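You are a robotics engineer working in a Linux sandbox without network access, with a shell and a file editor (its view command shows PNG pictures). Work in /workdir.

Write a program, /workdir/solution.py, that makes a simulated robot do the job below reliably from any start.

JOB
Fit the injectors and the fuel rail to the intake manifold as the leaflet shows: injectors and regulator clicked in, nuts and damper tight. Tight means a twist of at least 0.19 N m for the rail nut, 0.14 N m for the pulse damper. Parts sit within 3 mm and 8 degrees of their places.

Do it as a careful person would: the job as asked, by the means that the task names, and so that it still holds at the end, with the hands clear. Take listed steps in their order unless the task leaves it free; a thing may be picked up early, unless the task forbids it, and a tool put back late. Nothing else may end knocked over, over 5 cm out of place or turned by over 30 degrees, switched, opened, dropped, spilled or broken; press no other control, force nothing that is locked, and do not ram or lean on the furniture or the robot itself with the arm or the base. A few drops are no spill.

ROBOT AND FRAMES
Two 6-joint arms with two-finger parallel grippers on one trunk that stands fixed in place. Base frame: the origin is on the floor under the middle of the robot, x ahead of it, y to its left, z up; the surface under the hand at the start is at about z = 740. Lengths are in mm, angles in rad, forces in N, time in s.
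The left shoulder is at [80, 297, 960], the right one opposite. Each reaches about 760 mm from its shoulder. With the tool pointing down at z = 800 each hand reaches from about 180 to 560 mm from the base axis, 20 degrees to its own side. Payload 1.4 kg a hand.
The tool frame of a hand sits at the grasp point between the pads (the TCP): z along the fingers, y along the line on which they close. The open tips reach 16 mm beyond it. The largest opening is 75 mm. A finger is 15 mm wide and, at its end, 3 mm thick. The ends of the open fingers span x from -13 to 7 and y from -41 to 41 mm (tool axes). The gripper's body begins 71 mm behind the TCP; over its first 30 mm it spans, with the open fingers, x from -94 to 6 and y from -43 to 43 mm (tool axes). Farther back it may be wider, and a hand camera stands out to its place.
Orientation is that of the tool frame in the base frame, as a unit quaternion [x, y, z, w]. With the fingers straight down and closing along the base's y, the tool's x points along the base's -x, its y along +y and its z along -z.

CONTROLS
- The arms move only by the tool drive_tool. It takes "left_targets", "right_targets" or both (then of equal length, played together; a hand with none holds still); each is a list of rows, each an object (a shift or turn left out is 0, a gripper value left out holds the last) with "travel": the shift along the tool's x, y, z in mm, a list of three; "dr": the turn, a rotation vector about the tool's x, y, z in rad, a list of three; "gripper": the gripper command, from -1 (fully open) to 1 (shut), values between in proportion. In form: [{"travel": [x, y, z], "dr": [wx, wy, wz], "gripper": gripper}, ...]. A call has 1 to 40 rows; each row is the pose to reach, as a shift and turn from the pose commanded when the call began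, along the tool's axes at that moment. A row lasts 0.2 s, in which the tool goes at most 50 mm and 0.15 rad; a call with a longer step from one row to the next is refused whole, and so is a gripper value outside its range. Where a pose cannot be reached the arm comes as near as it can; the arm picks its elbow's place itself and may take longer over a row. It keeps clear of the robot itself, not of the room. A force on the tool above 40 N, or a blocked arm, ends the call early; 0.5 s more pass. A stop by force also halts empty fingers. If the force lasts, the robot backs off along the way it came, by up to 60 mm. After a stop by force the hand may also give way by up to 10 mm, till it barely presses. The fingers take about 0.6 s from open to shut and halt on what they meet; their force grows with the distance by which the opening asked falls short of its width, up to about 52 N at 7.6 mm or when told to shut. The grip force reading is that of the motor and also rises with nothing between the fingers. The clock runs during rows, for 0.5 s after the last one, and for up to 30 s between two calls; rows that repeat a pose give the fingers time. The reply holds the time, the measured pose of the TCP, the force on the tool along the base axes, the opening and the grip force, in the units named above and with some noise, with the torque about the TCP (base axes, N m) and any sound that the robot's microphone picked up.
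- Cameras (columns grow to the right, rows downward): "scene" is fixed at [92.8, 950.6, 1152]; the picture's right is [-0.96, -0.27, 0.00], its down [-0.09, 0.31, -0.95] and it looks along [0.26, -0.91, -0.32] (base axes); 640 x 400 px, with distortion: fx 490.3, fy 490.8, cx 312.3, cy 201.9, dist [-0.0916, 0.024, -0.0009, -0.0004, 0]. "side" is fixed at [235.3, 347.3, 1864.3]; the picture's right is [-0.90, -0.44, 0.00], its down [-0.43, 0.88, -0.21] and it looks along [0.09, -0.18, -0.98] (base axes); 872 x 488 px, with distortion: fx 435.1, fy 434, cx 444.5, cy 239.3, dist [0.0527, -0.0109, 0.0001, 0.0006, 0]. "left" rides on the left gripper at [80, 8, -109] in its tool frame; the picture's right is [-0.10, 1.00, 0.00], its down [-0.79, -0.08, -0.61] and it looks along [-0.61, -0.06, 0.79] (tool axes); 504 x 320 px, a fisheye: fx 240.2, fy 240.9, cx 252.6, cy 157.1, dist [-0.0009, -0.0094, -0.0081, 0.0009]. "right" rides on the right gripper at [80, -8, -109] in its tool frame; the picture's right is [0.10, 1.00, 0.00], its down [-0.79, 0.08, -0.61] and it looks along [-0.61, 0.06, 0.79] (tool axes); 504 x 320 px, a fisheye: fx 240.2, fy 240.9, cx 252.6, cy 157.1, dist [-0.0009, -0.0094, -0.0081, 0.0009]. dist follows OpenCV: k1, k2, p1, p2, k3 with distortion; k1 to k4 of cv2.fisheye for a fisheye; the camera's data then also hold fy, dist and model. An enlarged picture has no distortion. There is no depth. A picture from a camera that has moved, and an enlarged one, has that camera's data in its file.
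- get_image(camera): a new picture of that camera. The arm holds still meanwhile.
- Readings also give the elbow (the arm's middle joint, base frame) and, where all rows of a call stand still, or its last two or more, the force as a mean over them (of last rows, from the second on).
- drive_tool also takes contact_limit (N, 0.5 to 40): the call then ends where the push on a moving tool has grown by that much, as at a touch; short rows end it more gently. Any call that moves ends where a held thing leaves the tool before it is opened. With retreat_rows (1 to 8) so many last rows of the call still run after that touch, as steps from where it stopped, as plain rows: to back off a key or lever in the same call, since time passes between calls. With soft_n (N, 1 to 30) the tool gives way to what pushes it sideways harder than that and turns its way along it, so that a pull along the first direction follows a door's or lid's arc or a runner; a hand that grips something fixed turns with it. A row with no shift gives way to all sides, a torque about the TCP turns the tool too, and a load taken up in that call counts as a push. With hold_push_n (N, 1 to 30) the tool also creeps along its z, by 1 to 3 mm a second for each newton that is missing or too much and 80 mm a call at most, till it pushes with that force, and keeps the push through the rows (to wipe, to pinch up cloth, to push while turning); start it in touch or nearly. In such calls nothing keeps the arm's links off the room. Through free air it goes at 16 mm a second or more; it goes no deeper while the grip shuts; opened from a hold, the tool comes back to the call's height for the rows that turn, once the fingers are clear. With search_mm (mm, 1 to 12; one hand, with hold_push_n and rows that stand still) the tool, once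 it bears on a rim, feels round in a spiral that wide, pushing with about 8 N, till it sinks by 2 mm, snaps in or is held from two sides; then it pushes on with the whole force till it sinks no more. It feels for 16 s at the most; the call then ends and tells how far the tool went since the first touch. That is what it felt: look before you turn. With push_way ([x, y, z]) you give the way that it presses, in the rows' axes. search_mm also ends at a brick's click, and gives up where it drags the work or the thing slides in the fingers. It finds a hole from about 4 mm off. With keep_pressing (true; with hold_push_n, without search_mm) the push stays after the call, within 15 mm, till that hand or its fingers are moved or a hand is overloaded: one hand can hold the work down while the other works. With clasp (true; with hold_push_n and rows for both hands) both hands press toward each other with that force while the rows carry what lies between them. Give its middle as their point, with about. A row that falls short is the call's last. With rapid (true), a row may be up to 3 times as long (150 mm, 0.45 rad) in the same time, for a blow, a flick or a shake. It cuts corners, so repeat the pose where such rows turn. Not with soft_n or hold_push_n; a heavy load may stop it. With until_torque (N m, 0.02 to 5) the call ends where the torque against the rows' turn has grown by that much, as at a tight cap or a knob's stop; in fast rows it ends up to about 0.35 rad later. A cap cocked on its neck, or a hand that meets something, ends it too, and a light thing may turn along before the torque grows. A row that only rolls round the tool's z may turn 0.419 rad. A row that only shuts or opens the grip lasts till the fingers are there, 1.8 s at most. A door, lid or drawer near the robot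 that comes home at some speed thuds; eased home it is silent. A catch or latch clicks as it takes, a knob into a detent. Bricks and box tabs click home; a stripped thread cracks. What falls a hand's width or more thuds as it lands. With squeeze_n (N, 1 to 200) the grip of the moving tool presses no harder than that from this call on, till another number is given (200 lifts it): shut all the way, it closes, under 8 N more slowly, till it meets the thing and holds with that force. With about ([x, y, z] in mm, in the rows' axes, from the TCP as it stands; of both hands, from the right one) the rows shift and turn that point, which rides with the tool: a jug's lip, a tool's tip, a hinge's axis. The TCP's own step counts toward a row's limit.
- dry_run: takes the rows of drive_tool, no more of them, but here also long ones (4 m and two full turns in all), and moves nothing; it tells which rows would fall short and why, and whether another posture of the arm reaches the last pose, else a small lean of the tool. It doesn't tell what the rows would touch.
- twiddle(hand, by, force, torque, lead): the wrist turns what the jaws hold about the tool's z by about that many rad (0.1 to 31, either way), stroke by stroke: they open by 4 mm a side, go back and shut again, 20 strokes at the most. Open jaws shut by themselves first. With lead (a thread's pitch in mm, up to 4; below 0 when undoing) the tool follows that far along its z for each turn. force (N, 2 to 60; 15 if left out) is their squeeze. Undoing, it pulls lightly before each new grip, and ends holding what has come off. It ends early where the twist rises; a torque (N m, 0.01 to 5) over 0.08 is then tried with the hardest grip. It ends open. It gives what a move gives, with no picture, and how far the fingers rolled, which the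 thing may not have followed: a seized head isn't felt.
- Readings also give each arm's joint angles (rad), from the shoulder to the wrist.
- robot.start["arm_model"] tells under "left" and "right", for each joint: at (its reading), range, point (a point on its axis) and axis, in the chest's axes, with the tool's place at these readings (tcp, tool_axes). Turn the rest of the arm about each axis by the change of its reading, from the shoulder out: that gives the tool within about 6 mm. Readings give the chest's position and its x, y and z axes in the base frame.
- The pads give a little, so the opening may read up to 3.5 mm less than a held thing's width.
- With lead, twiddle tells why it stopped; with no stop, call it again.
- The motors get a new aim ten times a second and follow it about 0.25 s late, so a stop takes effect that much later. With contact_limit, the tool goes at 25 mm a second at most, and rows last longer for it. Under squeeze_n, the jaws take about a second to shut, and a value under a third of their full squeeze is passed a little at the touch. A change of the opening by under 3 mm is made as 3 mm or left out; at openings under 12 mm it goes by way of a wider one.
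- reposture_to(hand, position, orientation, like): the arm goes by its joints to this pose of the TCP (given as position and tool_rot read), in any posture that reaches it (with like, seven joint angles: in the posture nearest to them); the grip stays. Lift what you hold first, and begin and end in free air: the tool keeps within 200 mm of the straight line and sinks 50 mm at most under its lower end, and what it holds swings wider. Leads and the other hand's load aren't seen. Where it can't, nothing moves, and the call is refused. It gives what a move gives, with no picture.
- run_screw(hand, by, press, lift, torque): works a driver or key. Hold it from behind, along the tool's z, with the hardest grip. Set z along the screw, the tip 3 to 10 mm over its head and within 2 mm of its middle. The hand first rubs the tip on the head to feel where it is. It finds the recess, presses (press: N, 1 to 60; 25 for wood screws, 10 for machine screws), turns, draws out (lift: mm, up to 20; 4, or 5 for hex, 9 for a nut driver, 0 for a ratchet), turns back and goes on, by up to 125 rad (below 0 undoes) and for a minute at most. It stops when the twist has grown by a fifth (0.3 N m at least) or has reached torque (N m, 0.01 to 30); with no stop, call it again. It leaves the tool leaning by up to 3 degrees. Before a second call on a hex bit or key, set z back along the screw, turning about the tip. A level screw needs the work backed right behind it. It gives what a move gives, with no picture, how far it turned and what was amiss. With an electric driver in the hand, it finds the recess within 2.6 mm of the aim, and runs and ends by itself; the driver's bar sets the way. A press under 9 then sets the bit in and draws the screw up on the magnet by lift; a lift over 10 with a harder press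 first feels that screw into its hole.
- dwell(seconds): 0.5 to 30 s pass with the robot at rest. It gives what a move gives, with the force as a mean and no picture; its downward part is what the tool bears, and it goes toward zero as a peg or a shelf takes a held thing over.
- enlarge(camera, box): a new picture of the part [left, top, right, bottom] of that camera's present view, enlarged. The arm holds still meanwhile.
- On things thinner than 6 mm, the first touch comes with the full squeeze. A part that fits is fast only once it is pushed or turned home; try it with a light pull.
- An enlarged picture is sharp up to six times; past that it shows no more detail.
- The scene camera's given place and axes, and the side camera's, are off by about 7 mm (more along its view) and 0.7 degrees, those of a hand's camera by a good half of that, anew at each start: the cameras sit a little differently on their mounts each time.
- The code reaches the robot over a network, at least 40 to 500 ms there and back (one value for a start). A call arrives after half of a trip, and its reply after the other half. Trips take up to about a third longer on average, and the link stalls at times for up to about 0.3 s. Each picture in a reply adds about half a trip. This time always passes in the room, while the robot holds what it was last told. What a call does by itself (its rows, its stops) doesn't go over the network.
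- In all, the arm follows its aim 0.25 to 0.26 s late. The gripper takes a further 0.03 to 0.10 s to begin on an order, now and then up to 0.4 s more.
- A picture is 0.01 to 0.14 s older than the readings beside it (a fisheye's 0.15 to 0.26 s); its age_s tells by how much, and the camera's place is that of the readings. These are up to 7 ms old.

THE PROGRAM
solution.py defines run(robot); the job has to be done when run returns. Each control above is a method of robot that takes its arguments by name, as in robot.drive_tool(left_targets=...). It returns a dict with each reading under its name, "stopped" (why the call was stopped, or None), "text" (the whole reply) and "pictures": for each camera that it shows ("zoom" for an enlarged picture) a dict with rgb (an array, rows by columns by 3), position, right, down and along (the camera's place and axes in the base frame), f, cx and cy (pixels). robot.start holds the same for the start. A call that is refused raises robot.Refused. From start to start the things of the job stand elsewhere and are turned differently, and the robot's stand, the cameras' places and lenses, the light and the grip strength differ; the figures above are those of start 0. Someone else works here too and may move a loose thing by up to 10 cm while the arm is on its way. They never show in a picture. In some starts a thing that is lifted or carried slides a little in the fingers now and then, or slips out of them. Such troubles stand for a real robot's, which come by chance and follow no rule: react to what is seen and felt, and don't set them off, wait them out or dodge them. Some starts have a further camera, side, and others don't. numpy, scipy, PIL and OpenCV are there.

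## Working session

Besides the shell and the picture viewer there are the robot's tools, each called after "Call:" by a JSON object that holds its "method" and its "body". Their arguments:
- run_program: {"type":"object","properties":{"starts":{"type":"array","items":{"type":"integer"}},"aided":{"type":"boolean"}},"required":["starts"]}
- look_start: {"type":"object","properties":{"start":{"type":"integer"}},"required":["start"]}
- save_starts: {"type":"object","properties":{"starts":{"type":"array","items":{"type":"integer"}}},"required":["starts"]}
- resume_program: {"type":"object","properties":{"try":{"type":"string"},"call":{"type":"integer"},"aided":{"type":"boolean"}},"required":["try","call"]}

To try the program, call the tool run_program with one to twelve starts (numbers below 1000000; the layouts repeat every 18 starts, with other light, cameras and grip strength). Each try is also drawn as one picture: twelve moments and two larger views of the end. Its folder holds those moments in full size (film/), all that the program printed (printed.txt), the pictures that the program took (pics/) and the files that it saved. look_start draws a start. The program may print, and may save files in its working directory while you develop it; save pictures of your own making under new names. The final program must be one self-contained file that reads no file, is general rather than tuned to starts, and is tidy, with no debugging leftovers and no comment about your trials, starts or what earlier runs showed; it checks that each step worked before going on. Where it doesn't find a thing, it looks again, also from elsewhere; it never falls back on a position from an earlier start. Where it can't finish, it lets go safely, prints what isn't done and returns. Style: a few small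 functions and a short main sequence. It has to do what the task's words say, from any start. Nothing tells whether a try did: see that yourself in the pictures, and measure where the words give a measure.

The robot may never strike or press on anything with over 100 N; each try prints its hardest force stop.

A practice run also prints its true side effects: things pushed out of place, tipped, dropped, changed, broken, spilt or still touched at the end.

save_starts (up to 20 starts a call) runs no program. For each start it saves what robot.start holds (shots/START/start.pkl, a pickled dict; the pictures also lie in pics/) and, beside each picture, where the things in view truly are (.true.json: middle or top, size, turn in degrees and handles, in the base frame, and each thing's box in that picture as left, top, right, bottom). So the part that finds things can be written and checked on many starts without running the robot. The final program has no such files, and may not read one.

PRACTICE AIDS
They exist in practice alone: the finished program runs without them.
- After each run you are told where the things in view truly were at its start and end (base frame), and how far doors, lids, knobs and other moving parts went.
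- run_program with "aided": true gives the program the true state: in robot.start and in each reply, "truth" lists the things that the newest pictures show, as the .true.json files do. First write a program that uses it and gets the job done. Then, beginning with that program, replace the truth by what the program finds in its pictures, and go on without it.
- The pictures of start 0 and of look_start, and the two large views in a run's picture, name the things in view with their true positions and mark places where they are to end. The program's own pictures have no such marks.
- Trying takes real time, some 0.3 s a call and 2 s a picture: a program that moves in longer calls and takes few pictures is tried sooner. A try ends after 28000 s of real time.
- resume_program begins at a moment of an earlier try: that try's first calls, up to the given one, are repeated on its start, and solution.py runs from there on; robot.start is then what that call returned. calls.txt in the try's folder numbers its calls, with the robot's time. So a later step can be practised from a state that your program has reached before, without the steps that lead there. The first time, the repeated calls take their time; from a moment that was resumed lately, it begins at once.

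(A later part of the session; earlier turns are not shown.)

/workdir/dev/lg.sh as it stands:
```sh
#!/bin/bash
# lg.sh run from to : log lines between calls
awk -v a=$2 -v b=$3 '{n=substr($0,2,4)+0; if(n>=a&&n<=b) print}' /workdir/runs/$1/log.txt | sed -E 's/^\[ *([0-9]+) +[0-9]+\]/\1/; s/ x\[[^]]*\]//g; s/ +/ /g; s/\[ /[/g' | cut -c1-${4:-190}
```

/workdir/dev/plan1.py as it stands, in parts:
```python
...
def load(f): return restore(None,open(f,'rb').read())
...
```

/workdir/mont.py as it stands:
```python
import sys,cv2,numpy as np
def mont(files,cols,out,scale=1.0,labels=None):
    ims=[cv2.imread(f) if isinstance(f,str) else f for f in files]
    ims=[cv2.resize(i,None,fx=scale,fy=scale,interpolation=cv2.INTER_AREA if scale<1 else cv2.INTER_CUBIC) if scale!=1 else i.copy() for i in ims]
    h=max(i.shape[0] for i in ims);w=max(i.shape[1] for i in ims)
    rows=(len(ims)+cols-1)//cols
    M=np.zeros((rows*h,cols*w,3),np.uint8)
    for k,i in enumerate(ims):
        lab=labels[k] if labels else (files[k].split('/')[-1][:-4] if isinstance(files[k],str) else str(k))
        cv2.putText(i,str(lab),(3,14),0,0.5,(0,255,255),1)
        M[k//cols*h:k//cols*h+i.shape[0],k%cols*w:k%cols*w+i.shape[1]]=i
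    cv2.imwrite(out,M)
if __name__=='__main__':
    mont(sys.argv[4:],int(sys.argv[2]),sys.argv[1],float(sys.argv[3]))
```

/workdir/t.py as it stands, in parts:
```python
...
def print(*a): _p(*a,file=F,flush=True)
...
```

Call:
{"method": "run_program", "body": {"starts": [74,76,79,81,82,83,85,86], "aided": true}}

```text
start 74: the program ran to its end; ended at 1781 s after 1103 calls; force stops 0; side effects: none; picture: runs/060_start74/film.png
truly, at the start (base frame, mm): injector seal middle [490.0, 398.0, 772.0], turned -90.0 degrees; injector seal middle [514.0, 366.0, 772.0], turned -90.0 degrees; injector seal middle [490.0, 334.0, 772.0], turned -90.0 degrees; injector seal middle [514.0, 302.0, 772.0], turned -90.0 degrees; rail spacer middle [492.0, -224.0, 783.0], turned -90.0 degrees; rail spacer middle [492.0, -274.0, 783.0], turned -90.0 degrees; fuel rail middle [451.0, 80.0, 777.0], turned -95.0 degrees; fuel injector middle [666.0, 481.0, 749.0], turned 76.0 degrees; fuel injector middle [802.0, 445.0, 749.0], turned -67.0 degrees; fuel injector middle [528.0, 233.0, 760.0], turned 72.0 degrees; fuel injector middle [427.0, 424.0, 749.0], turned -8.0 degrees; rail nut middle [552.0, -224.0, 771.0], turned -90.0 degrees; rail nut middle [552.0, -274.0, 771.0], turned -90.0 degrees; pressure regulator middle [413.0, -177.0, 758.0], turned -179.0 degrees; pulse damper middle [522.0, -317.0, 781.0], turned -90.0 degrees; fittings board middle [567.0, -269.0, 753.0], turned -90.0 degrees
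truly, at the end (base frame, mm): injector seal middle [575.0, 5.0, 789.0], turned -143.0 degrees; injector seal middle [575.0, -82.0, 789.0], turned -119.0 degrees; injector seal middle [575.0, 94.0, 789.0], turned -46.0 degrees; injector seal middle [574.0, 182.0, 789.0], turned -87.0 degrees; rail spacer middle [492.0, -224.0, 783.0], turned -90.0 degrees; rail spacer middle [492.0, -274.0, 783.0], turned -90.0 degrees; fuel rail middle [451.0, 80.0, 777.0], turned -95.0 degrees; fuel injector middle [666.0, 465.0, 749.0], turned 69.0 degrees; fuel injector middle [802.0, 445.0, 749.0], turned -67.0 degrees; fuel injector middle [528.0, 233.0, 760.0], turned 72.0 degrees; fuel injector middle [410.0, 468.0, 749.0], turned 150.0 degrees; rail nut middle [552.0, -224.0, 771.0], turned -90.0 degrees; rail nut middle [552.0, -274.0, 771.0], turned -90.0 degrees; pressure regulator middle [413.0, -177.0, 758.0], turned -179.0 degrees; pulse damper middle [522.0, -317.0, 781.0], turned -90.0 degrees; injector rack middle [575.0, 350.0, 753.0], turned -90.0 degrees
Trouble: the injector cannot be brought to its place as it lies.
Trouble: the injector cannot be brought to its place as it lies.
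Trouble: no further injector is to be found.
Trouble: the injector is not in the grip.
Trouble: the injector cannot be brought to its place as it lies.
Trouble: the injector cannot be brought to its place as it lies.
Trouble: the injector cannot be brought to its place as it lies.
Trouble: no further injector is to be found.
GAVE UP no further injector is to be found

start 76: the program ran to its end; ended at 4381 s after 2928 calls; force stops 0; side effects: none; picture: runs/060_start76/film.png
truly, at the start (base frame, mm): injector seal middle [390.0, 298.0, 772.0], turned -90.0 degrees; injector seal middle [414.0, 266.0, 772.0], turned -90.0 degrees; injector seal middle [390.0, 234.0, 772.0], turned -90.0 degrees; injector seal middle [414.0, 202.0, 772.0], turned -90.0 degrees; rail spacer middle [373.0, -301.0, 783.0], turned -90.0 degrees; rail spacer middle [373.0, -351.0, 783.0], turned -90.0 degrees; fuel rail middle [381.0, -31.0, 777.0], turned -92.0 degrees; fuel injector middle [519.0, 142.0, 755.0], turned -32.0 degrees; fuel injector middle [429.0, 426.0, 749.0], turned 141.0 degrees; fuel injector middle [316.0, 235.0, 749.0], turned -1.0 degrees; fuel injector middle [542.0, 391.0, 749.0], turned 132.0 degrees; rail nut middle [433.0, -301.0, 771.0], turned -90.0 degrees; rail nut middle [433.0, -351.0, 771.0], turned -90.0 degrees; pressure regulator middle [483.0, -472.0, 758.0], turned -4.0 degrees; pulse damper middle [402.0, -394.0, 781.0], turned -90.0 degrees; yellow nut driver middle [517.0, -388.0, 808.0], turned -90.0 degrees
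truly, at the end (base frame, mm): injector seal middle [475.0, 82.0, 789.0], turned 49.0 degrees; injector seal middle [475.0, -182.0, 789.0], turned -50.0 degrees; injector seal middle [475.0, -6.0, 789.0], turned -162.0 degrees; injector seal middle [475.0, -94.0, 789.0], turned -79.0 degrees; rail spacer middle [501.0, -138.0, 855.0], turned -43.0 degrees; rail spacer middle [501.0, 38.0, 855.0], turned -1.0 degrees; fuel rail middle [404.0, -96.0, 769.0], turned 93.0 degrees; fuel injector middle [471.0, -190.0, 817.0], turned -25.0 degrees; fuel injector middle [466.0, 82.0, 816.0], turned -91.0 degrees; fuel injector middle [466.0, -94.0, 816.0], turned -90.0 degrees; fuel injector middle [466.0, -6.0, 816.0], turned -89.0 degrees; rail nut middle [501.0, -138.0, 883.0], turned -43.0 degrees; rail nut middle [501.0, 38.0, 883.0], turned -31.0 degrees; pressure regulator middle [308.0, -184.0, 764.0], turned 78.0 degrees; pulse damper middle [403.0, -396.0, 781.0], turned -90.0 degrees; yellow nut driver middle [518.0, -390.0, 808.0], turned -90.0 degrees
Trouble: the right arm was stopped on its way.
Trouble: the rail does not sit in its place.
Trouble: the rail does not come to rest over its place.
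Trouble: the rail does not come to rest over its place.
Trouble: the rail is not where it was.
Trouble: there is no room to grip the regulator so.
Trouble: the regulator is not where it was.
Trouble: the regulator is not where it was.
Trouble: the regulator is not where it was.
Trouble: the regulator is not where it was.
Trouble: the regulator is not where it was.
Trouble: the regulator is not where it was.
Trouble: the regulator is not where it was.
Trouble: the regulator is not in the grip.
Trouble: the regulator is not where it was.
GAVE UP the regulator is not where it was

start 79: the program ran to its end; ended at 2737 s after 2057 calls; force stops 0; side effects: none; picture: runs/060_start79/film.png
truly, at the start (base frame, mm): injector seal middle [390.0, 398.0, 772.0], turned -90.0 degrees; injector seal middle [414.0, 366.0, 772.0], turned -90.0 degrees; injector seal middle [390.0, 334.0, 772.0], turned -90.0 degrees; injector seal middle [414.0, 302.0, 772.0], turned -90.0 degrees; rail spacer middle [368.0, -203.0, 783.0], turned -93.0 degrees; rail spacer middle [365.0, -253.0, 783.0], turned -93.0 degrees; fuel rail middle [388.0, 76.0, 777.0], turned -99.0 degrees; fuel injector middle [644.0, 369.0, 749.0], turned 126.0 degrees; fuel injector middle [636.0, 483.0, 749.0], turned -46.0 degrees; fuel injector middle [675.0, 302.0, 749.0], turned -8.0 degrees; fuel injector middle [303.0, 406.0, 749.0], turned 105.0 degrees; rail nut middle [428.0, -206.0, 771.0], turned -93.0 degrees; rail nut middle [425.0, -256.0, 771.0], turned -93.0 degrees; pressure regulator middle [444.0, -377.0, 758.0], turned -4.0 degrees; pulse damper middle [392.0, -297.0, 781.0], turned -93.0 degrees; yellow nut driver middle [508.0, -298.0, 808.0], turned -93.0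 degrees
truly, at the end (base frame, mm): injector seal middle [475.0, 6.0, 789.0], turned 40.0 degrees; injector seal middle [475.0, -82.0, 789.0], turned -61.0 degrees; injector seal middle [475.0, 94.0, 789.0], turned -101.0 degrees; injector seal middle [475.0, 182.0, 789.0], turned 59.0 degrees; rail spacer middle [501.0, -38.0, 855.0], turned -137.0 degrees; rail spacer middle [502.0, 138.0, 855.0], turned -49.0 degrees; fuel rail middle [490.0, 50.0, 867.0], turned -90.0 degrees; fuel injector middle [466.0, -82.0, 816.0], turned -89.0 degrees; fuel injector middle [466.0, 94.0, 816.0], turned -90.0 degrees; fuel injector middle [466.0, 6.0, 816.0], turned -90.0 degrees; fuel injector middle [466.0, 182.0, 816.0], turned -91.0 degrees; rail nut middle [501.0, -38.0, 883.0], turned -52.0 degrees; rail nut middle [501.0, 138.0, 883.0], turned -27.0 degrees; pressure regulator middle [475.0, -117.0, 902.0], turned -91.0 degrees; pulse damper middle [476.0, 210.0, 896.0], turned 11.0 degrees; yellow nut driver middle [508.0, -298.0, 808.0], turned -93.0 degrees
Trouble: the seal does not come to rest over its place.
Trouble: there is no room to grip the regulator so.
Trouble: the regulator is not where it was.

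start 81: the program ran to its end; ended at 4848 s after 2856 calls; force stops 0; side effects: none; picture: runs/060_start81/film.png
truly, at the start (base frame, mm): injector seal middle [503.0, 348.0, 772.0], turned -101.0 degrees; injector seal middle [520.0, 312.0, 772.0], turned -101.0 degrees; injector seal middle [491.0, 286.0, 772.0], turned -101.0 degrees; injector seal middle [508.0, 249.0, 772.0], turned -101.0 degrees; rail spacer middle [402.0, -336.0, 783.0], turned -109.0 degrees; rail spacer middle [386.0, -383.0, 783.0], turned -109.0 degrees; fuel rail middle [356.0, -8.0, 763.0], turned 81.0 degrees; fuel injector middle [383.0, 202.0, 749.0], turned -158.0 degrees; fuel injector middle [511.0, -37.0, 777.0], turned -89.0 degrees; fuel injector middle [576.0, 137.0, 755.0], turned 48.0 degrees; fuel injector middle [392.0, 345.0, 749.0], turned -158.0 degrees; rail nut middle [459.0, -356.0, 771.0], turned -109.0 degrees; rail nut middle [442.0, -403.0, 771.0], turned -109.0 degrees; pressure regulator middle [639.0, -348.0, 758.0], turned -7.0 degrees; pulse damper middle [400.0, -434.0, 781.0], turned -109.0 degrees; rail rest middle [334.0, 31.0, 754.0], turned -97.0 degrees
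truly, at the end (base frame, mm): injector seal middle [475.0, 82.0, 789.0], turned -127.0 degrees; injector seal middle [475.0, -181.0, 789.0], turned -115.0 degrees; injector seal middle [475.0, -6.0, 789.0], turned -155.0 degrees; injector seal middle [476.0, -94.0, 789.0], turned -129.0 degrees; rail spacer middle [502.0, -138.0, 855.0], turned -133.0 degrees; rail spacer middle [501.0, 39.0, 855.0], turned 8.0 degrees; fuel rail middle [478.0, -54.0, 887.0], turned 83.0 degrees; fuel injector middle [467.0, -94.0, 816.0], turned -88.0 degrees; fuel injector middle [467.0, 84.0, 817.0], turned -104.0 degrees; fuel injector middle [468.0, -11.0, 817.0], turned -54.0 degrees; fuel injector middle [466.0, -183.0, 816.0], turned -84.0 degrees; rail nut middle [501.0, 38.0, 883.0], turned -75.0 degrees; rail nut middle [501.0, -138.0, 883.0], turned -105.0 degrees; pressure regulator middle [314.0, -188.0, 755.0], turned 172.0 degrees; pulse damper middle [400.0, -434.0, 781.0], turned -109.0 degrees; yellow nut driver middle [511.0, -466.0, 808.0], turned -109.0 degrees
Trouble: the injector does not click in.
Trouble: the injector does not click in.
Trouble: the seal has left its port.
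Trouble: the injector is not where it was.
Trouble: the rail is not where it was.
Trouble: the regulator does not click in.
Trouble: the regulator is not where it was.
Trouble: the regulator is not where it was.
Trouble: the regulator does not click in.
Trouble: the regulator is not where it was.
Trouble: the regulator is not where it was.
Trouble: the left arm falls short.
Trouble: the regulator is not where it was.
Trouble: the regulator is not where it was.
Trouble: the regulator cannot be brought to its place as it lies.
GAVE UP the regulator cannot be brought to its place as it lies

start 82: the program ran to its end; ended at 3378 s after 2262 calls; force stops 0; side effects: none; picture: runs/060_start82/film.png
truly, at the start (base frame, mm): injector seal middle [513.0, 275.0, 772.0], turned -86.0 degrees; injector seal middle [539.0, 244.0, 772.0], turned -86.0 degrees; injector seal middle [518.0, 211.0, 772.0], turned -86.0 degrees; injector seal middle [544.0, 181.0, 772.0], turned -86.0 degrees; rail spacer middle [439.0, -435.0, 783.0], turned -61.0 degrees; rail spacer middle [464.0, -479.0, 783.0], turned -61.0 degrees; fuel rail middle [435.0, -101.0, 777.0], turned -83.0 degrees; fuel injector middle [698.0, 321.0, 749.0], turned 76.0 degrees; fuel injector middle [399.0, 218.0, 749.0], turned 37.0 degrees; fuel injector middle [403.0, 359.0, 749.0], turned 46.0 degrees; fuel injector middle [710.0, 118.0, 749.0], turned 63.0 degrees; rail nut middle [492.0, -406.0, 771.0], turned -61.0 degrees; rail nut middle [516.0, -450.0, 771.0], turned -61.0 degrees; pressure regulator middle [692.0, -214.0, 758.0], turned 75.0 degrees; pulse damper middle [511.0, -502.0, 781.0], turned -61.0 degrees; number three inlet cap middle [483.0, 460.0, 762.0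], turned -90.0 degrees
truly, at the end (base frame, mm): injector seal middle [525.0, -144.0, 789.0], turned -117.0 degrees; injector seal middle [525.0, -232.0, 789.0], turned -127.0 degrees; injector seal middle [525.0, -56.0, 789.0], turned -71.0 degrees; injector seal middle [525.0, 32.0, 789.0], turned -122.0 degrees; rail spacer middle [552.0, -188.0, 855.0], turned -29.0 degrees; rail spacer middle [551.0, -12.0, 855.0], turned -27.0 degrees; fuel rail middle [540.0, -101.0, 867.0], turned -90.0 degrees; fuel injector middle [516.0, -56.0, 816.0], turned -90.0 degrees; fuel injector middle [516.0, -144.0, 816.0], turned -89.0 degrees; fuel injector middle [516.0, -232.0, 816.0], turned -89.0 degrees; fuel injector middle [516.0, 32.0, 816.0], turned -91.0 degrees; rail nut middle [551.0, -188.0, 883.0], turned -67.0 degrees; rail nut middle [551.0, -12.0, 883.0], turned 6.0 degrees; pressure regulator middle [524.0, -268.0, 902.0], turned -92.0 degrees; pulse damper middle [526.0, 59.0, 896.0], turned 9.0 degrees; number three inlet cap middle [483.0, 460.0, 762.0], turned -90.0 degrees
Trouble: the regulator has been shifted.
Trouble: the regulator cannot be brought to its place as it lies.

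start 83: the program ran to its end; ended at 3178 s after 1968 calls; force stops 0; side effects: none; picture: runs/060_start83/film.png
truly, at the start (base frame, mm): injector seal middle [407.0, 454.0, 772.0], turned -80.0 degrees; injector seal middle [436.0, 426.0, 772.0], turned -80.0 degrees; injector seal middle [417.0, 391.0, 772.0], turned -80.0 degrees; injector seal middle [446.0, 363.0, 772.0], turned -80.0 degrees; rail spacer middle [435.0, -149.0, 783.0], turned -100.0 degrees; rail spacer middle [426.0, -199.0, 783.0], turned -100.0 degrees; fuel rail middle [315.0, 68.0, 777.0], turned -81.0 degrees; fuel injector middle [279.0, 322.0, 749.0], turned 11.0 degrees; fuel injector middle [295.0, 507.0, 749.0], turned 14.0 degrees; fuel injector middle [415.0, 551.0, 749.0], turned 88.0 degrees; fuel injector middle [659.0, 480.0, 749.0], turned 111.0 degrees; rail nut middle [494.0, -159.0, 771.0], turned -100.0 degrees; rail nut middle [485.0, -209.0, 771.0], turned -100.0 degrees; pressure regulator middle [642.0, -197.0, 758.0], turned 19.0 degrees; pulse damper middle [449.0, -246.0, 781.0], turned -100.0 degrees; yellow nut driver middle [563.0, -259.0, 808.0], turned -100.0 degrees
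truly, at the end (base frame, mm): injector seal middle [425.0, 144.0, 789.0], turned -108.0 degrees; injector seal middle [425.0, -32.0, 789.0], turned 21.0 degrees; injector seal middle [425.0, 56.0, 789.0], turned 48.0 degrees; injector seal middle [425.0, 232.0, 789.0], turned -97.0 degrees; rail spacer middle [451.0, 12.0, 855.0], turned -113.0 degrees; rail spacer middle [452.0, 188.0, 855.0], turned -69.0 degrees; fuel rail middle [440.0, 100.0, 867.0], turned -90.0 degrees; fuel injector middle [416.0, 144.0, 816.0], turned -90.0 degrees; fuel injector middle [416.0, -32.0, 816.0], turned -89.0 degrees; fuel injector middle [416.0, 56.0, 816.0], turned -89.0 degrees; fuel injector middle [416.0, 232.0, 816.0], turned -90.0 degrees; rail nut middle [451.0, 188.0, 883.0], turned -96.0 degrees; rail nut middle [451.0, 12.0, 883.0], turned -112.0 degrees; pressure regulator middle [426.0, -67.0, 902.0], turned -88.0 degrees; pulse damper middle [426.0, 260.0, 896.0], turned 22.0 degrees; injector rack middle [499.0, 420.0, 753.0], turned -80.0 degrees
Trouble: the right arm finds no free way.
Trouble: the regulator has been shifted.
Trouble: the regulator has been shifted.
Trouble: there is no room to grip the regulator so.
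Trouble: the damper does not sit in its place.

start 85: the program ran to its end; ended at 4061 s after 2680 calls; force stops 0; side effects: none; picture: runs/060_start85/film.png
truly, at the start (base frame, mm): injector seal middle [440.0, 298.0, 772.0], turned -90.0 degrees; injector seal middle [464.0, 266.0, 772.0], turned -90.0 degrees; injector seal middle [440.0, 234.0, 772.0], turned -90.0 degrees; injector seal middle [464.0, 202.0, 772.0], turned -90.0 degrees; rail spacer middle [442.0, -377.0, 783.0], turned -73.0 degrees; rail spacer middle [457.0, -424.0, 783.0], turned -73.0 degrees; fuel rail middle [387.0, -70.0, 777.0], turned -96.0 degrees; fuel injector middle [354.0, 262.0, 749.0], turned -76.0 degrees; fuel injector middle [725.0, 234.0, 749.0], turned -91.0 degrees; fuel injector middle [475.0, 15.0, 753.0], turned -160.0 degrees; fuel injector middle [642.0, 163.0, 751.0], turned 67.0 degrees; rail nut middle [499.0, -359.0, 771.0], turned -73.0 degrees; rail nut middle [514.0, -406.0, 771.0], turned -73.0 degrees; pressure regulator middle [579.0, -276.0, 758.0], turned 92.0 degrees; pulse damper middle [498.0, -456.0, 781.0], turned -73.0 degrees; rail rest middle [373.0, -69.0, 754.0], turned -96.0 degrees
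truly, at the end (base frame, mm): injector seal middle [525.0, -182.0, 789.0], turned -153.0 degrees; injector seal middle [525.0, -5.0, 789.0], turned -121.0 degrees; injector seal middle [525.0, 82.0, 789.0], turned -92.0 degrees; injector seal middle [525.0, -94.0, 789.0], turned -93.0 degrees; rail spacer middle [551.0, -138.0, 855.0], turned -37.0 degrees; rail spacer middle [552.0, 39.0, 855.0], turned 8.0 degrees; fuel rail middle [540.0, -50.0, 867.0], turned -90.0 degrees; fuel injector middle [516.0, -6.0, 816.0], turned -90.0 degrees; fuel injector middle [516.0, 82.0, 816.0], turned -90.0 degrees; fuel injector middle [516.0, -182.0, 816.0], turned -88.0 degrees; fuel injector middle [516.0, -94.0, 816.0], turned -89.0 degrees; rail nut middle [551.0, -138.0, 883.0], turned -65.0 degrees; rail nut middle [551.0, 38.0, 883.0], turned 10.0 degrees; pressure regulator middle [525.0, -217.0, 902.0], turned -87.0 degrees; pulse damper middle [526.0, 110.0, 896.0], turned 45.0 degrees; number three inlet cap middle [483.0, 510.0, 762.0], turned -90.0 degrees
Trouble: the seal does not come to rest over its place.
Trouble: the seal cannot be brought to its place as it lies.
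Trouble: the left arm was stopped on its way.
Trouble: the injector cannot be brought to its place as it lies.
Trouble: the regulator has been shifted.

start 86: the program ran to its end; ended at 2306 s after 1685 calls; force stops 0; side effects: none; picture: runs/060_start86/film.png
truly, at the start (base frame, mm): injector seal middle [390.0, 348.0, 772.0], turned -90.0 degrees; injector seal middle [414.0, 316.0, 772.0], turned -90.0 degrees; injector seal middle [390.0, 284.0, 772.0], turned -90.0 degrees; injector seal middle [414.0, 252.0, 772.0], turned -90.0 degrees; rail spacer middle [474.0, -314.0, 783.0], turned -75.0 degrees; rail spacer middle [487.0, -363.0, 783.0], turned -75.0 degrees; fuel rail middle [386.0, -10.0, 777.0], turned -82.0 degrees; fuel injector middle [453.0, 414.0, 749.0], turned -72.0 degrees; fuel injector middle [633.0, 204.0, 753.0], turned 7.0 degrees; fuel injector middle [315.0, 321.0, 749.0], turned -97.0 degrees; fuel injector middle [592.0, 255.0, 749.0], turned 145.0 degrees; rail nut middle [532.0, -299.0, 771.0], turned -75.0 degrees; rail nut middle [545.0, -347.0, 771.0], turned -75.0 degrees; pressure regulator middle [625.0, -219.0, 763.0], turned -108.0 degrees; pulse damper middle [527.0, -396.0, 781.0], turned -75.0 degrees; fittings board middle [558.0, -339.0, 753.0], turned -75.0 degrees
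truly, at the end (base frame, mm): injector seal middle [475.0, 132.0, 789.0], turned 52.0 degrees; injector seal middle [475.0, -44.0, 789.0], turned -92.0 degrees; injector seal middle [475.0, 44.0, 789.0], turned -144.0 degrees; injector seal middle [475.0, -132.0, 789.0], turned -60.0 degrees; rail spacer middle [502.0, -88.0, 855.0], turned -15.0 degrees; rail spacer middle [502.0, 88.0, 855.0], turned -27.0 degrees; fuel rail middle [490.0, 0.0, 867.0], turned -90.0 degrees; fuel injector middle [466.0, 44.0, 816.0], turned -92.0 degrees; fuel injector middle [466.0, -44.0, 816.0], turned -89.0 degrees; fuel injector middle [466.0, -132.0, 816.0], turned -89.0 degrees; fuel injector middle [466.0, 132.0, 816.0], turned -89.0 degrees; rail nut middle [501.0, -88.0, 883.0], turned -49.0 degrees; rail nut middle [501.0, 88.0, 883.0], turned -38.0 degrees; pressure regulator middle [474.0, -167.0, 902.0], turned -90.0 degrees; pulse damper middle [476.0, 160.0, 896.0], turned -162.0 degrees; number three inlet cap middle [433.0, 560.0, 762.0], turned -90.0 degrees
```

```bash
cd /workdir && for d in runs/060_*; do echo "== $d"; grep -E "SURVEY|TROUBLE|PUT_AWAY|SET_DOWN|PRESS_FLAT|SHOVE|GAVE|LEFT|FORCE|Error|pop|thud|crack" $d/log.txt | cut -c1-150 | head -20; done
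```

```text
== runs/060_start74
[ 132   266] SURVEY {} [580.13  52.25 740.  ] cpu 68s mem 353M
[ 346   483] PRESS_FLAT left
[ 447   590] TROUBLE the injector cannot be brought to its place as it lies  <fetch <take_easiest <fetch <insert <fit_part <fit_next <persist
[ 451   594] PUT_AWAY left
[ 482   627] TROUBLE the injector cannot be brought to its place as it lies  <fetch <take_easiest <fetch <insert <fit_part <fit_next <persist
[ 486   630] PUT_AWAY left
[ 706   862] TROUBLE no further injector is to be found  <look_for <fit_next <persist
[ 727   875] TROUBLE the injector is not in the grip  <grip <pick_up <take_easiest <fetch <take_easiest <fetch <insert <fit_part <fit_next <persist
[ 792   940] TROUBLE the injector cannot be brought to its place as it lies  <fetch <take_easiest <fetch <insert <fit_part <fit_next <persist
[ 796   944] PUT_AWAY left
[ 826   979] TROUBLE the injector cannot be brought to its place as it lies  <fetch <take_easiest <fetch <insert <fit_part <fit_next <persist
[ 830   982] PUT_AWAY left
[ 866  1016] TROUBLE the injector cannot be brought to its place as it lies  <fetch <take_easiest <fetch <insert <fit_part <fit_next <persist
[ 870  1019] PUT_AWAY left
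[1102  1232] GAVE UP no further injector is to be found
[1103  1233] LEFT ['injector', 'spacer', 'rail', 'nut', 'regulator', 'damper']
== runs/060_start76
[ 189   306] SURVEY {} [467.74 -51.99 740.  ] cpu 70s mem 358M
[1023  1093] TROUBLE the right arm was stopped on its way  <follow <follow_ <move <line_up <enter <insert <fit_part <fit_next <persist
[1088  1165]     FORCE r F [ 2.8  0.5 16.2] gap 19.8 load [  5.7   5.3 132.4] z[-0.02 -0.03  1.  ] x[1.   0.   0.02]
[1089  1166]     FORCE r F [ 2.6  0.5 15. ] gap 19.7 load [  6.    4.9 132.8] z[-0.02 -0.03  1.  ] x[1.   0.   0.02]
[1096  1178]     FORCE r F [ 0.4 -0.7 19.5] gap 19.8 load [  4.9   4.9 131.9] z[-0.02 -0.02  1.  ] x[1.   0.   0.02]
[1097  1178]     FORCE r F [ 0.  -0.9 16.9] gap 19.7 load [  5.7   5.3 133. ] z[-0.02 -0.03  1.  ] x[1.   0.   0.02]
[1105  1194]     FORCE r F [ 0.9  2.5 17.4] gap 19.8 load [  6.7   9.1 131.6] z[-0.02 -0.04  1.  ] x[1.   0.   0.02]
[1106  1195]     FORCE r F [ 1.5  1.6 15.8] gap 19.7 load [  7.6   9.6 133. ] z[-0.02 -0.04  1.  ] x[ 1.   -0.    0.02]
[1113  1206]     FORCE r F [ 4.   3.7 18.2] gap 19.8 load [  5.9   4.4 131.4] z[-0.03 -0.02  1.  ] x[1.   0.01 0.03]
[1114  1207]     FORCE r F [ 2.7  3.1 16.3] gap 19.8 load [  5.9   4.5 131.7] z[-0.03 -0.02  1.  ] x[1.   0.01 0.03]
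[1168  1284] TROUBLE the rail does not sit in its place  <fit_part <fit_next <persist
[1268  1376]     FORCE l F [  2.4 -13.8  -0.4] gap 19.7 load [ -1.2  -3.4 126.3] z[-0.    0.02  1.  ] x[ 1.   -0.01  0.  ]
[1286  1398]     FORCE l F [  2.6 -14.5  -4.2] gap 19.7 load [  0.4  -4.7 125.4] z[-0.01  0.    1.  ] x[1.   0.   0.01]
[1295  1413]     FORCE l F [  2.5 -12.9  -4.7] gap 19.7 load [  0.2  -1.8 124.9] z[-0.    0.01  1.  ] x[ 1.   -0.01  0.  ]
[1312  1433]     FORCE l F [  2.7 -18.5  -1.4] gap 19.7 load [  0.8  -4.3 125.7] z[-0.01  0.01  1.  ] x[ 1.   -0.    0.01]
[1321  1446]     FORCE l F [  5.  -18.7  -1.7] gap 19.7 load [  0.6  -5.2 126. ] z[-0.01  0.01  1.  ] x[ 1.   -0.    0.01]
[1322  1446] TROUBLE the rail does not come to rest over its place  <line_up <enter <insert <fit_part <fit_next <persist
[1473  1645] TROUBLE the rail does not come to rest over its place  <line_up <enter <insert <fit_part <fit_next <persist
[1638  1892] TROUBLE the rail is not where it was  <is_seated <fit_part <fit_next <persist
[2138  2398] TROUBLE there is no room to grip the regulator so  <grip <hand_over <fetch <insert <fit_part <fit_next <persist
== runs/060_start79
[ 139   244] SURVEY {} [474.68  46.95 740.  ] cpu 56s mem 352M
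[ 354   428] TROUBLE the seal does not come to rest over its place  <line_up <enter <insert <fit_part <fit_next <persist
[1713  1684] TROUBLE there is no room to grip the regulator so  <grip <hand_over <fetch <insert <fit_part <fit_next <persist
[1785  1754] TROUBLE the regulator is not where it was  <sight_load <line_up <enter <insert <fit_part <fit_next <persist
[1793  1760] PUT_AWAY left
[1916  1902] SET_DOWN right [-150. -110.    0.] z[0. 0. 1.] x[-0.97 -0.26  0.  ]
[2057  2033] LEFT []
== runs/060_start81
[ 135   256] SURVEY {} [475.22 -54.57 740.  ] cpu 62s mem 358M
[ 524   660] PRESS_FLAT left
[ 628   776] TROUBLE the injector does not click in  <click_in <insert <fit_part <fit_next <persist
[ 656   823] TROUBLE the injector does not click in  <click_in <insert <fit_part <fit_next <persist
[ 898  1075] TROUBLE the seal has left its port  <check_seal <sight_load <line_up <enter <insert <fit_part <fit_next <persist
[ 906  1082] PUT_AWAY right
[ 997  1161] TROUBLE the injector is not where it was  <look <grip <pick_up <take_easiest <fetch <insert <fit_part <fit_next <persist
[1140  1310]    !! drive_tool None {} ['heard: pop']
[1304  1472] TROUBLE the rail is not where it was  <look <grip <pick_up <take_easiest <fetch <insert <fit_part <fit_next <persist
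[1335  1497]    !! drive_tool None {} ['heard: pop']
[1992  2194]    !! drive_tool stopped in row 9 (left hand): the arm was blocked; the commanded pose is now the measured one {} ['heard: pop', 'stops s
[1992  2194] TROUBLE the regulator does not click in  <click_in <insert <fit_part <fit_next <persist
[2028  2256] TROUBLE the regulator is not where it was  <sight_load <line_up <enter <insert <fit_part <fit_next <persist
[2036  2264] PUT_AWAY left
[2119  2375] TROUBLE the regulator is not where it was  <sight_load <line_up <enter <insert <fit_part <fit_next <persist
[2126  2380] PUT_AWAY right
[2228  2523] TROUBLE the regulator does not click in  <click_in <insert <fit_part <fit_next <persist
[2263  2583] TROUBLE the regulator is not where it was  <sight_load <line_up <enter <insert <fit_part <fit_next <persist
[2271  2590] PUT_AWAY right
[2424  2815] TROUBLE the regulator is not where it was  <is_seated <fit_part <fit_next <persist
== runs/060_start82
[ 228   448] SURVEY {} [ 523.01 -101.75  740.  ] cpu 146s mem 357M
[ 455   674] SET_DOWN left [-75. 132.   0.] z[0. 0. 1.] x[ 0.87 -0.5   0.  ]
[1853  1882] SHOVE [ 695.26 -217.23  757.41] 24.120775428311582 [  -0. -156.    0.] None
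[1864  1892] TROUBLE the regulator has been shifted  <shove <shove <take_easiest <fetch <insert <fit_part <fit_next <persist
[1899  1928] TROUBLE the regulator cannot be brought to its place as it lies  <fetch <insert <fit_part <fit_next <persist
[1903  1931] PUT_AWAY right
[2262  2275] LEFT []
== runs/060_start83
[ 135   254] SURVEY {} [415.31  93.59 740.  ] cpu 59s mem 349M
[ 238   359] TROUBLE the right arm finds no free way  <move <park <line_up <enter <insert <fit_part <fit_next <persist
[ 281   411] PRESS_FLAT left
[ 671   825]     FORCE l F [-1.9  2.4 13.6] gap 30.3 [-159.2  232.6    9.7]
[ 933  1094] SET_DOWN left [-150. -176.    0.] z[0. 0. 1.] x[-0.87  0.5   0.  ]
[1585  1762] SHOVE [ 634.9  -205.77  757.48] 8.162528126795022 [  0. 120.   0.] None
[1595  1772] TROUBLE the regulator has been shifted  <shove <shove <take_easiest <fetch <insert <fit_part <fit_next <persist
[1610  1841] SHOVE [ 619.36 -163.96  756.54] 7.533843673280231 [ 22.96 -55.43   0.  ] None
[1618  1849] TROUBLE the regulator has been shifted  <shove <shove <take_easiest <fetch <insert <fit_part <fit_next <persist
[1658  1890] TROUBLE there is no room to grip the regulator so  <grip <hand_over <fetch <insert <fit_part <fit_next <persist
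[1766  1979] SET_DOWN right [-120.  -66.    8.] z[0. 0. 1.] x[-0.87 -0.5   0.  ]
[1936  2163] TROUBLE the damper does not sit in its place  <fit_part <fit_next <persist
[1968  2184] LEFT []
== runs/060_start85
[ 148   282] SURVEY {} [515.76 -47.18 740.  ] cpu 69s mem 357M
[ 412   568]     FORCE l F [-8.1  5.4 11.2] gap 19.8 load [-1.2 43.5 51.1] z[ 0.   -0.01  1.  ] x[ 0.5  -0.87 -0.01]
[ 420   576]     FORCE l F [-9.3  2.7 10.8] gap 19.8 load [-0.6 43.3 50.9] z[-0.01 -0.    1.  ] x[ 0.5  -0.87 -0.  ]
[ 514   667]     FORCE l F [ 3.9  0.7 13.6] gap 20.1 load [ 0.5 45.  51.2] z[-0.01 -0.    1.  ] x[ 0.5  -0.87  0.  ]
[ 522   675]     FORCE l F [-0.2  5.4 12.7] gap 20.1 load [ 0.3 44.7 51. ] z[-0.   -0.01  1.  ] x[ 0.5  -0.87 -0.01]
[ 546   695]     FORCE l F [-0.3  4.4 12.4] gap 20.1 load [ 0.5 45.2 51.3] z[-0.   -0.01  1.  ] x[ 0.5  -0.87 -0.01]
[ 554   702]     FORCE l F [ 3.1  0.9 14.9] gap 20.1 load [ 0.7 45.3 51.5] z[-0.01 -0.    1.  ] x[ 0.5  -0.87  0.  ]
[ 602   754]     FORCE l F [ 2.5 -2.5 13.2] gap 19.9 load [ 1.5 43.  50.3] z[-0.01  0.    1.  ] x[ 0.5  -0.87  0.01]
[ 609   760]     FORCE l F [ 2.3 -2.8 13.5] gap 19.9 load [ 1.6 42.8 50.4] z[-0.  0.  1.] x[ 0.5  -0.87  0.  ]
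[ 634   782]     FORCE l F [-0.3  2.  14. ] gap 20.1 load [ 1.  42.1 51.3] z[-0.01  0.    1.  ] x[ 0.49 -0.87  0.01]
[ 635   782]     FORCE l F [ 1.4 -0.1 17.2] gap 20.1 load [ 5.2 38.5 55.5] z[-0.03  0.02  1.  ] x[ 0.5  -0.87  0.03]
[ 642   789]     FORCE l F [-11.1  10.   16.8] gap 20.1 load [ 2.2 43.7 50.1] z[-0.02  0.    1.  ] x[ 0.5  -0.87  0.01]
[ 650   797]     FORCE l F [-5.7  6.6 16. ] gap 20.1 load [ 1.1 43.9 51. ] z[-0.01 -0.01  1.  ] x[ 0.5  -0.87 -0.  ]
[ 658   804]     FORCE l F [ 5.4 -4.4 11.4] gap 19.9 load [-10.1  50.1  44.4] z[ 0.05 -0.02  1.  ] x[ 0.5  -0.87 -0.04]
[ 659   805]     FORCE l F [-1.9  1.1 14.2] gap 20.1 load [-3.5 46.5 52.2] z[ 0.01 -0.02  1.  ] x[ 0.5  -0.87 -0.02]
[ 666   812]     FORCE l F [ 0.9 -1.1 17.6] gap 19.9 load [-1.3 46.1 51.6] z[ 0.01 -0.02  1.  ] x[ 0.5  -0.86 -0.02]
[ 667   813]     FORCE l F [-1.9  1.4 13.9] gap 19.9 load [-1.1 46.  52. ] z[ 0.01 -0.02  1.  ] x[ 0.5  -0.86 -0.02]
[ 674   819]     FORCE l F [ 1.  -1.6 17.8] gap 19.9 load [-1.3 44.8 51.5] z[ 0.   -0.01  1.  ] x[ 0.5  -0.86 -0.01]
[ 675   820]     FORCE l F [-2.1  2.4 16.1] gap 19.9 load [-1.3 44.8 51.6] z[ 0.   -0.01  1.  ] x[ 0.5  -0.86 -0.01]
[ 675   820] TROUBLE the seal does not come to rest over its place  <line_up <enter <insert <fit_part <fit_next <persist
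== runs/060_start86
[ 140   255] SURVEY {} [487.19  -0.   740.  ] cpu 62s mem 352M
[1535  1556] SET_DOWN right [-150.  -22.    0.] z[0. 0. 1.] x[0. 1. 0.]
[1685  1692] LEFT []
```

```bash
cd /workdir && dev/lg.sh 060_start76 1005 1175 190 | grep -v "FORCE" | head -60
```

```text
1008 look right rail 0.71 moved [-0.5 -0.4 -1.8] [-109.1 18. 12. ] z[-0. -0. 1.]
1013 look right rail 0.71 moved [-0.8 1.8 0.1] [-109.7 19.8 12. ] z[-0.01 -0. 1. ]
1018 gripped r F [1.5 0.3 0.5] gap 19.7 [-110. 20.7 36.2]
1022 hold right 0.73 [0.3 -2.1 -1.1 -0.7 0. -0.5] gap 19.7
1023 !! drive_tool stopped in row 5 (right hand): the held thing left the tool; the commanded pose is now the measured one {} ['stopped in row 5 (right hand): the held thing left the tool; t
1023 TROUBLE the right arm was stopped on its way <follow <follow_ <move <line_up <enter <insert <fit_part <fit_next <persist
1029 recovered None
1029 LOOK_FOR rail [385.55 -35.9 943.84]
1033 large rail 0.70 [-45.3 7.2 -2.9] z[-0.38 -0.08 0.92]
1033 grip right rail h0 t1.80 [-45.3 7.2 2.1] z[-0.38 -0.08 0.92]
1038 look right rail 0.66 moved [0.1 0.9 -6. ] [-45.1 7.1 -3.9] z[-0.39 -0.04 0.92]
1044 look right rail 0.67 moved [0.7 -1. -1.7] [-44.4 6.3 -5.7] z[-0.38 -0.04 0.92]
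1050 gripped r F [0.8 -0.4 0. ] gap 19.8 [-54. 5.4 16.7]
1054 hold right 0.64 [-0.4 -1. 0.7 -0.5 -0. 0.2] gap 19.8
1066 measure 0.48 6.9s r[-4. 1.4 0.6] l[0.6 0.3 -0.5] hold[0.1 2.4 5.1 3.5 0.3 -0.3] [-9.6 2. 141.6] z[0.02 -0.04 1. ]
1078 measure 0.50 6.8s r[4.5 -2. -2.3] l[0. -0.2 0.1] hold[-0.1 5.8 2.4 -0.3 0.1 0.2] [3.9 4.2 134.7] z[0.01 -0. 1. ]
1087 measure 0.50 4.6s r[2.7 1.2 2. ] l[-0.1 -0.1 -0. ] hold[-0.1 0.4 -0.5 -1.2 -0.1 -0. ] [5.5 4.5 133.5] z[-0.02 -0. 1. ]
1095 measure 0.50 5.2s r[0.2 0.9 0.3] l[-0.2 -0.1 -0.1] hold[0.1 -1.1 0.4 -1.6 -0.2 0.1] [5.4 4.2 133.4] z[-0.03 -0. 1. ]
1104 measure 0.50 7.8s r[1.2 0.3 1.5] l[0.1 0. 0.1] hold[0.3 6.4 -1.5 -1.7 -0.2 0.1] [6.2 11.4 133.2] z[-0.02 -0. 1. ]
1112 measure 0.49 4.8s r[0.1 3.4 -0.7] l[-0.1 0. -0.1] hold[-0. -7.8 0.9 -1.9 -0.1 0.2] [6.4 4.4 132.8] z[-0.02 -0.01 1. ]
1121 measure 0.51 5.3s r[0.7 -0.1 2.5] l[0. -0. 0.] hold[0.1 6.4 -1.7 -1.7 -0.1 -0.2] [6.1 10.5 132.7] z[-0.04 -0. 1. ]
1132 measure 0.46 8.0s r[-3.9 -7.6 0.8] l[0.1 -0.2 -0.1] hold[-0.8 13. -4.5 3.7 0.2 -0.3] [-5.3 5. 123.2] z[0. -0.05 1. ]
1143 measure 0.45 8.3s r[-0.8 0.9 -1.9] l[-0.3 0. -0.1] hold[0.2 -5. 1.5 0.2 0.3 0.4] [-1.9 -4.5 125.9] z[0. -0. 1.]
1154 measure 0.47 6.7s r[-0.2 0.3 -1.7] l[0.1 -0.1 0.1] hold[0.3 0.4 1.9 0.2 0.2 -0.3] [0. -0.6 126.5] z[-0. 0.01 1. ]
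1157 push3 r F [0.1 -0.3 1.1] gap 20.0 load [0.7 1.6 104.3] z[-0.01 -0. 1. ]
1168 measure 0.53 6.3s r[0.4 1.7 -3.2] l[-0.4 -1.1 -0.1] [-0.1 1.6 105.7] z[0.02 -0.03 1. ]
1168 seated False true [490.0, -79.0, 870.0] 90.0 178
1168 TROUBLE the rail does not sit in its place <fit_part <fit_next <persist
```

View /workdir/runs/060_start76/film.png

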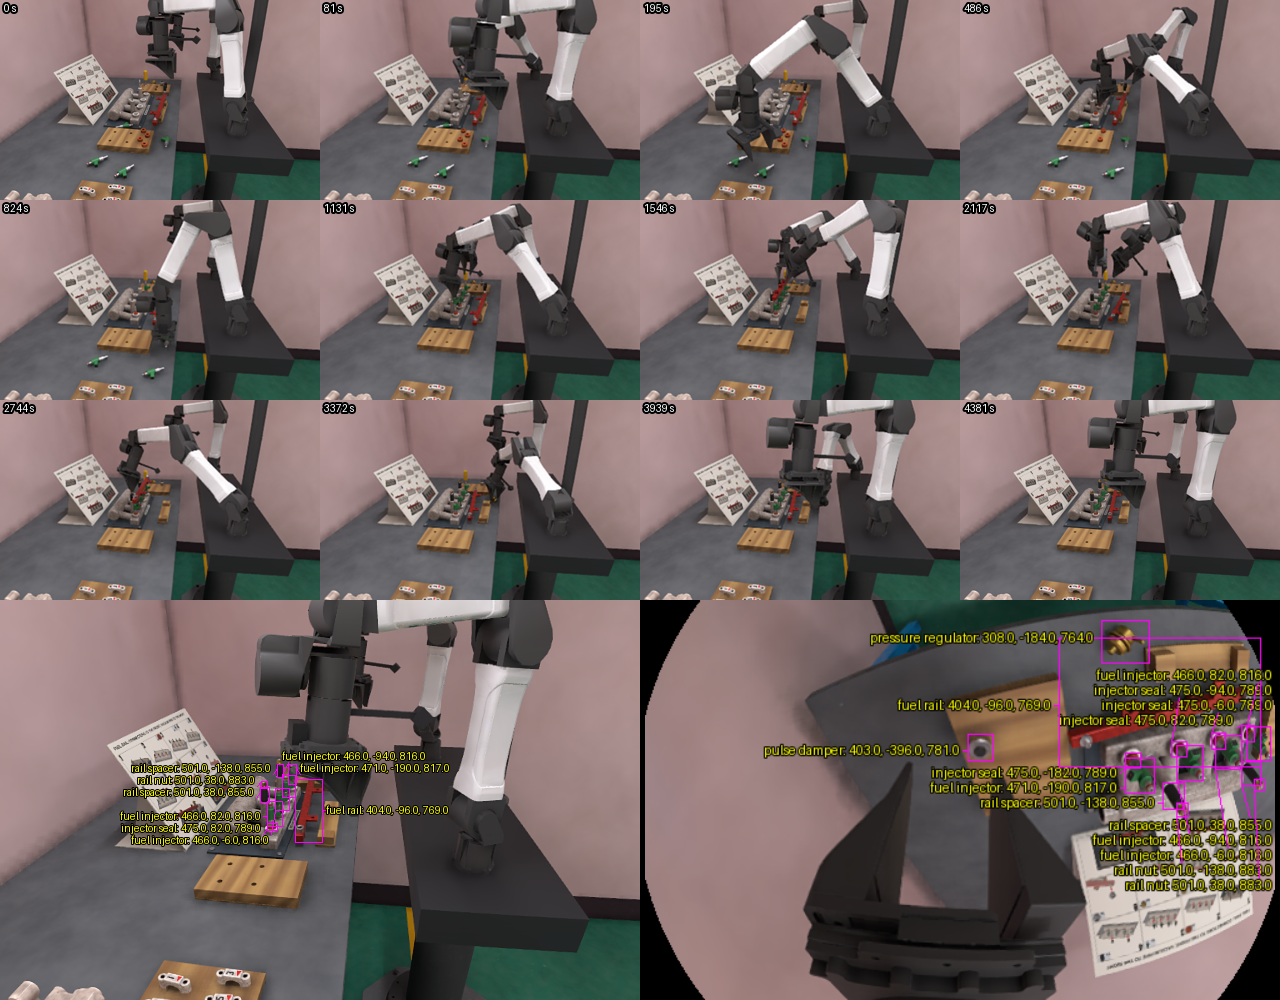

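```bash
cd /workdir && grep -E "large rail|grip.*rail|seated|TROUBLE|!!|LOOK_FOR|PRESS_FLAT" runs/060_start81/log.txt | cut -c1-150 | awk -F'[][ ]+' '$2<1500' | head -50; python3 - <<'E'
import json,glob
for k in range(18):
    for f in sorted(glob.glob(f'/workdir/shots/{k}/pics/*.true.json')):
        d=json.load(open(f));d=d if isinstance(d,list) else d.get('things',d)
        r=[t for t in d if t['name']=='fuel rail']
        if r: print(k,r[0].get('centre'),r[0].get('yaw'),r[0].get('tilt'),end=' | ');break
E
```

```text
[  80   111] large rail 0.75 [-103.9   38.8   -0.4] z[-0.02  0.01  1.  ] x[-0.99  0.15 -0.02]
[  80   116] large rail rest 0.78 [-142.7   81.2   -0.7] z[ 0.01 -0.    1.  ] x[-0.99  0.13  0.01]
[ 231   350]   seated True true [475.0, 82.0, 789.0] -129.0 0
[ 343   485]   seated True true [475.0, -6.0, 789.0] -159.0 0
[ 417   561]   seated True true [474.0, -94.0, 789.0] -131.0 0
[ 524   660]   seated False true [475.0, -182.0, 791.0] -117.0 10
[ 524   660] PRESS_FLAT left
[ 543   673]   seated True true [475.0, -182.0, 789.0] -118.0 0
[ 628   776] TROUBLE the injector does not click in  <click_in <insert <fit_part <fit_next <persist
[ 656   823] TROUBLE the injector does not click in  <click_in <insert <fit_part <fit_next <persist
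[ 753   940]    !! drive_tool None {} ['heard: snap']
[ 764   950]   seated True true [466.0, 82.0, 816.0] -90.0 0
[ 836  1022]    !! drive_tool None {} ['heard: snap']
[ 848  1032]   seated True true [466.0, -182.0, 816.0] -89.0 0
[ 898  1075] TROUBLE the seal has left its port  <check_seal <sight_load <line_up <enter <insert <fit_part <fit_next <persist
[ 913  1094] LOOK_FOR seal [474.82 -98.65 789.02]
[ 991  1155]   seated True true [476.0, -94.0, 789.0] -129.0 0
[ 997  1161] TROUBLE the injector is not where it was  <look <grip <pick_up <take_easiest <fetch <insert <fit_part <fit_next <persist
[1002  1164] LOOK_FOR injector [315.96 243.13 772.08]
[1084  1264]    !! drive_tool None {} ['heard: snap']
[1095  1276]   seated True true [466.0, -94.0, 816.0] -88.0 0
[1140  1310]    !! drive_tool None {} ['heard: pop']
[1166  1357]    !! drive_tool None {} ['heard: snap']
[1177  1370]   seated True true [466.0, -6.0, 816.0] -91.0 0
[1228  1416]   seated True true [501.0, -138.0, 855.0] -141.0 0
[1298  1467]   seated True true [501.0, 39.0, 855.0] 8.0 0
[1299  1468] grip right rail h0 t1.80 [-103.9   38.8    0.7] z[-0.02  0.01  1.  ] x[-0.99  0.15 -0.02]
[1304  1472] TROUBLE the rail is not where it was  <look <grip <pick_up <take_easiest <fetch <insert <fit_part <fit_next <persist
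[1309  1474] LOOK_FOR rail [356.37 -13.3  763.95]
[1313  1478] large rail 0.75 [-66.5 -14.4  -4.1] z[-0.16  0.09  0.98] x[ 0.78 -0.6   0.18]
[1313  1478] grip right rail h-18 t1.80 [-66.5 -14.4   0.9] z[-0.16  0.09  0.98] x[ 0.78 -0.6   0.18]
[1335  1497]    !! drive_tool None {} ['heard: pop']
[1430  1637]   seated True true [461.0, -50.0, 867.0] 90.0 0
0 [314.0, 38.0, 777.0] -90.0 0 | 1 [400.0, -143.0, 777.0] -93.0 0 | 2 [451.0, 80.0, 777.0] -95.0 0 | 3 [316.0, -67.0, 777.0] -92.0 0 | 4 [381.0, -31.0, 777.0] -92.0 0 | 5 [358.0, 6.0, 768.0] 85.0 87 | 6 [330.0, -15.0, 777.0] -89.0 0 | 7 [388.0, 76.0, 777.0] -99.0 0 | 8 [306.0, -110.0, 763.0] -84.0 0 | 9 [356.0, -8.0, 763.0] 81.0 0 | 10 [435.0, -101.0, 777.0] -83.0 0 | 11 [315.0, 68.0, 777.0] -81.0 0 | 12 [360.0, 100.0, 777.0] -91.0 0 | 13 [387.0, -70.0, 777.0] -96.0 0 | 14 [386.0, -10.0, 777.0] -82.0 0 | 15 [316.0, -72.0, 777.0] 94.0 0 | 16 [393.0, 100.0, 777.0] -86.0 0 | 17 [345.0, -111.0, 777.0] -89.0 0 | 
```

```bash
cd /workdir && ls runs/060_start76/pics | grep -v json | sed -n '1,3p'; for r in 76 81; do grep -n "get_image\|enlarge" runs/060_start$r/calls.txt | awk -F: '{print $2}' | awk '{print NR, $1}' | awk -v a=$([ $r = 76 ] && echo 1028 || echo 1300) '$2>=a && $2<a+28' | tr '\n' ';'; echo; done; ls runs/060_start76/pics | grep -v json | wc -l; ls runs/060_start76/ov | grep -E "^10[3-5]"; ls runs/060_start81/ov | grep -E "^13[0-3]"
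```

```text
000_left.png
000_right.png
000_scene.png
312 1032;313 1033;314 1037;315 1038;316 1043;317 1044;318 1053;319 1054;
387 1303;388 1304;389 1312;390 1313;391 1317;392 1318;393 1323;394 1324;
889
1038_look.jpg
1044_look.jpg
1054_hold0.jpg
1054_hold1.jpg
1304_look.jpg
1318_look.jpg
1324_look.jpg
1334_hold0.jpg
1334_hold1.jpg
```

```bash
cd /workdir && ls runs/060_start76/pics | grep -v json | sed -n '314,324p' | tr '\n' ' '; ls runs/060_start81/pics | grep -v json | sed -n '389,398p' | tr '\n' ' '; P=runs/060_start76/pics; Q=runs/060_start81/pics; python3 mont.py /tmp/m.png 4 0.8 $P/312_*.png $P/313_*.png runs/060_start76/ov/1038_look.jpg runs/060_start76/ov/1054_hold1.jpg $Q/389_*.png $Q/390_*.png runs/060_start81/ov/1318_look.jpg runs/060_start81/ov/1334_hold1.jpg
```

```text
1671_zoom.png 1672_zoom.png 1682_left.png 1684_right.png 1685_zoom.png 1686_zoom.png 1689_right.png 1690_zoom.png 1691_zoom.png 1693_left.png 1694_zoom.png 2185_zoom.png 2187_zoom.png 218_left.png 2190_right.png 2191_zoom.png 2193_left.png 2194_zoom.png 2196_zoom.png 219_zoom.png 2213_right.png [ WARN:0@0.015] global loadsave.cpp:275 findDecoder imread_('runs/060_start76/pics/312_*.png'): can't open/read file: check file path/integrity
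[ WARN:0@0.015] global loadsave.cpp:275 findDecoder imread_('runs/060_start76/pics/313_*.png'): can't open/read file: check file path/integrity
[ WARN:0@0.020] global loadsave.cpp:275 findDecoder imread_('runs/060_start81/pics/389_*.png'): can't open/read file: check file path/integrity
[ WARN:0@0.020] global loadsave.cpp:275 findDecoder imread_('runs/060_start81/pics/390_*.png'): can't open/read file: check file path/integrity
Traceback (most recent call last):
  File "/workdir/mont.py", line 14, in <module>
    mont(sys.argv[4:],int(sys.argv[2]),sys.argv[1],float(sys.argv[3]))
    ~~~~^^^^^^^^^^^^^^^^^^^^^^^^^^^^^^^^^^^^^^^^^^^^^^^^^^^^^^^^^^^^^^
  File "/workdir/mont.py", line 4, in mont
    ims=[cv2.resize(i,None,fx=scale,fy=scale,interpolation=cv2.INTER_AREA if scale<1 else cv2.INTER_CUBIC) if scale!=1 else i.copy() for i in ims]
         ~~~~~~~~~~^^^^^^^^^^^^^^^^^^^^^^^^^^^^^^^^^^^^^^^^^^^^^^^^^^^^^^^^^^^^^^^^^^^^^^^^^^^^^^^^^^^^^^^
cv2.error: OpenCV(4.12.0) /io/opencv/modules/imgproc/src/resize.cpp:4208: error: (-215:Assertion failed) !ssize.empty() in function 'resize'
```

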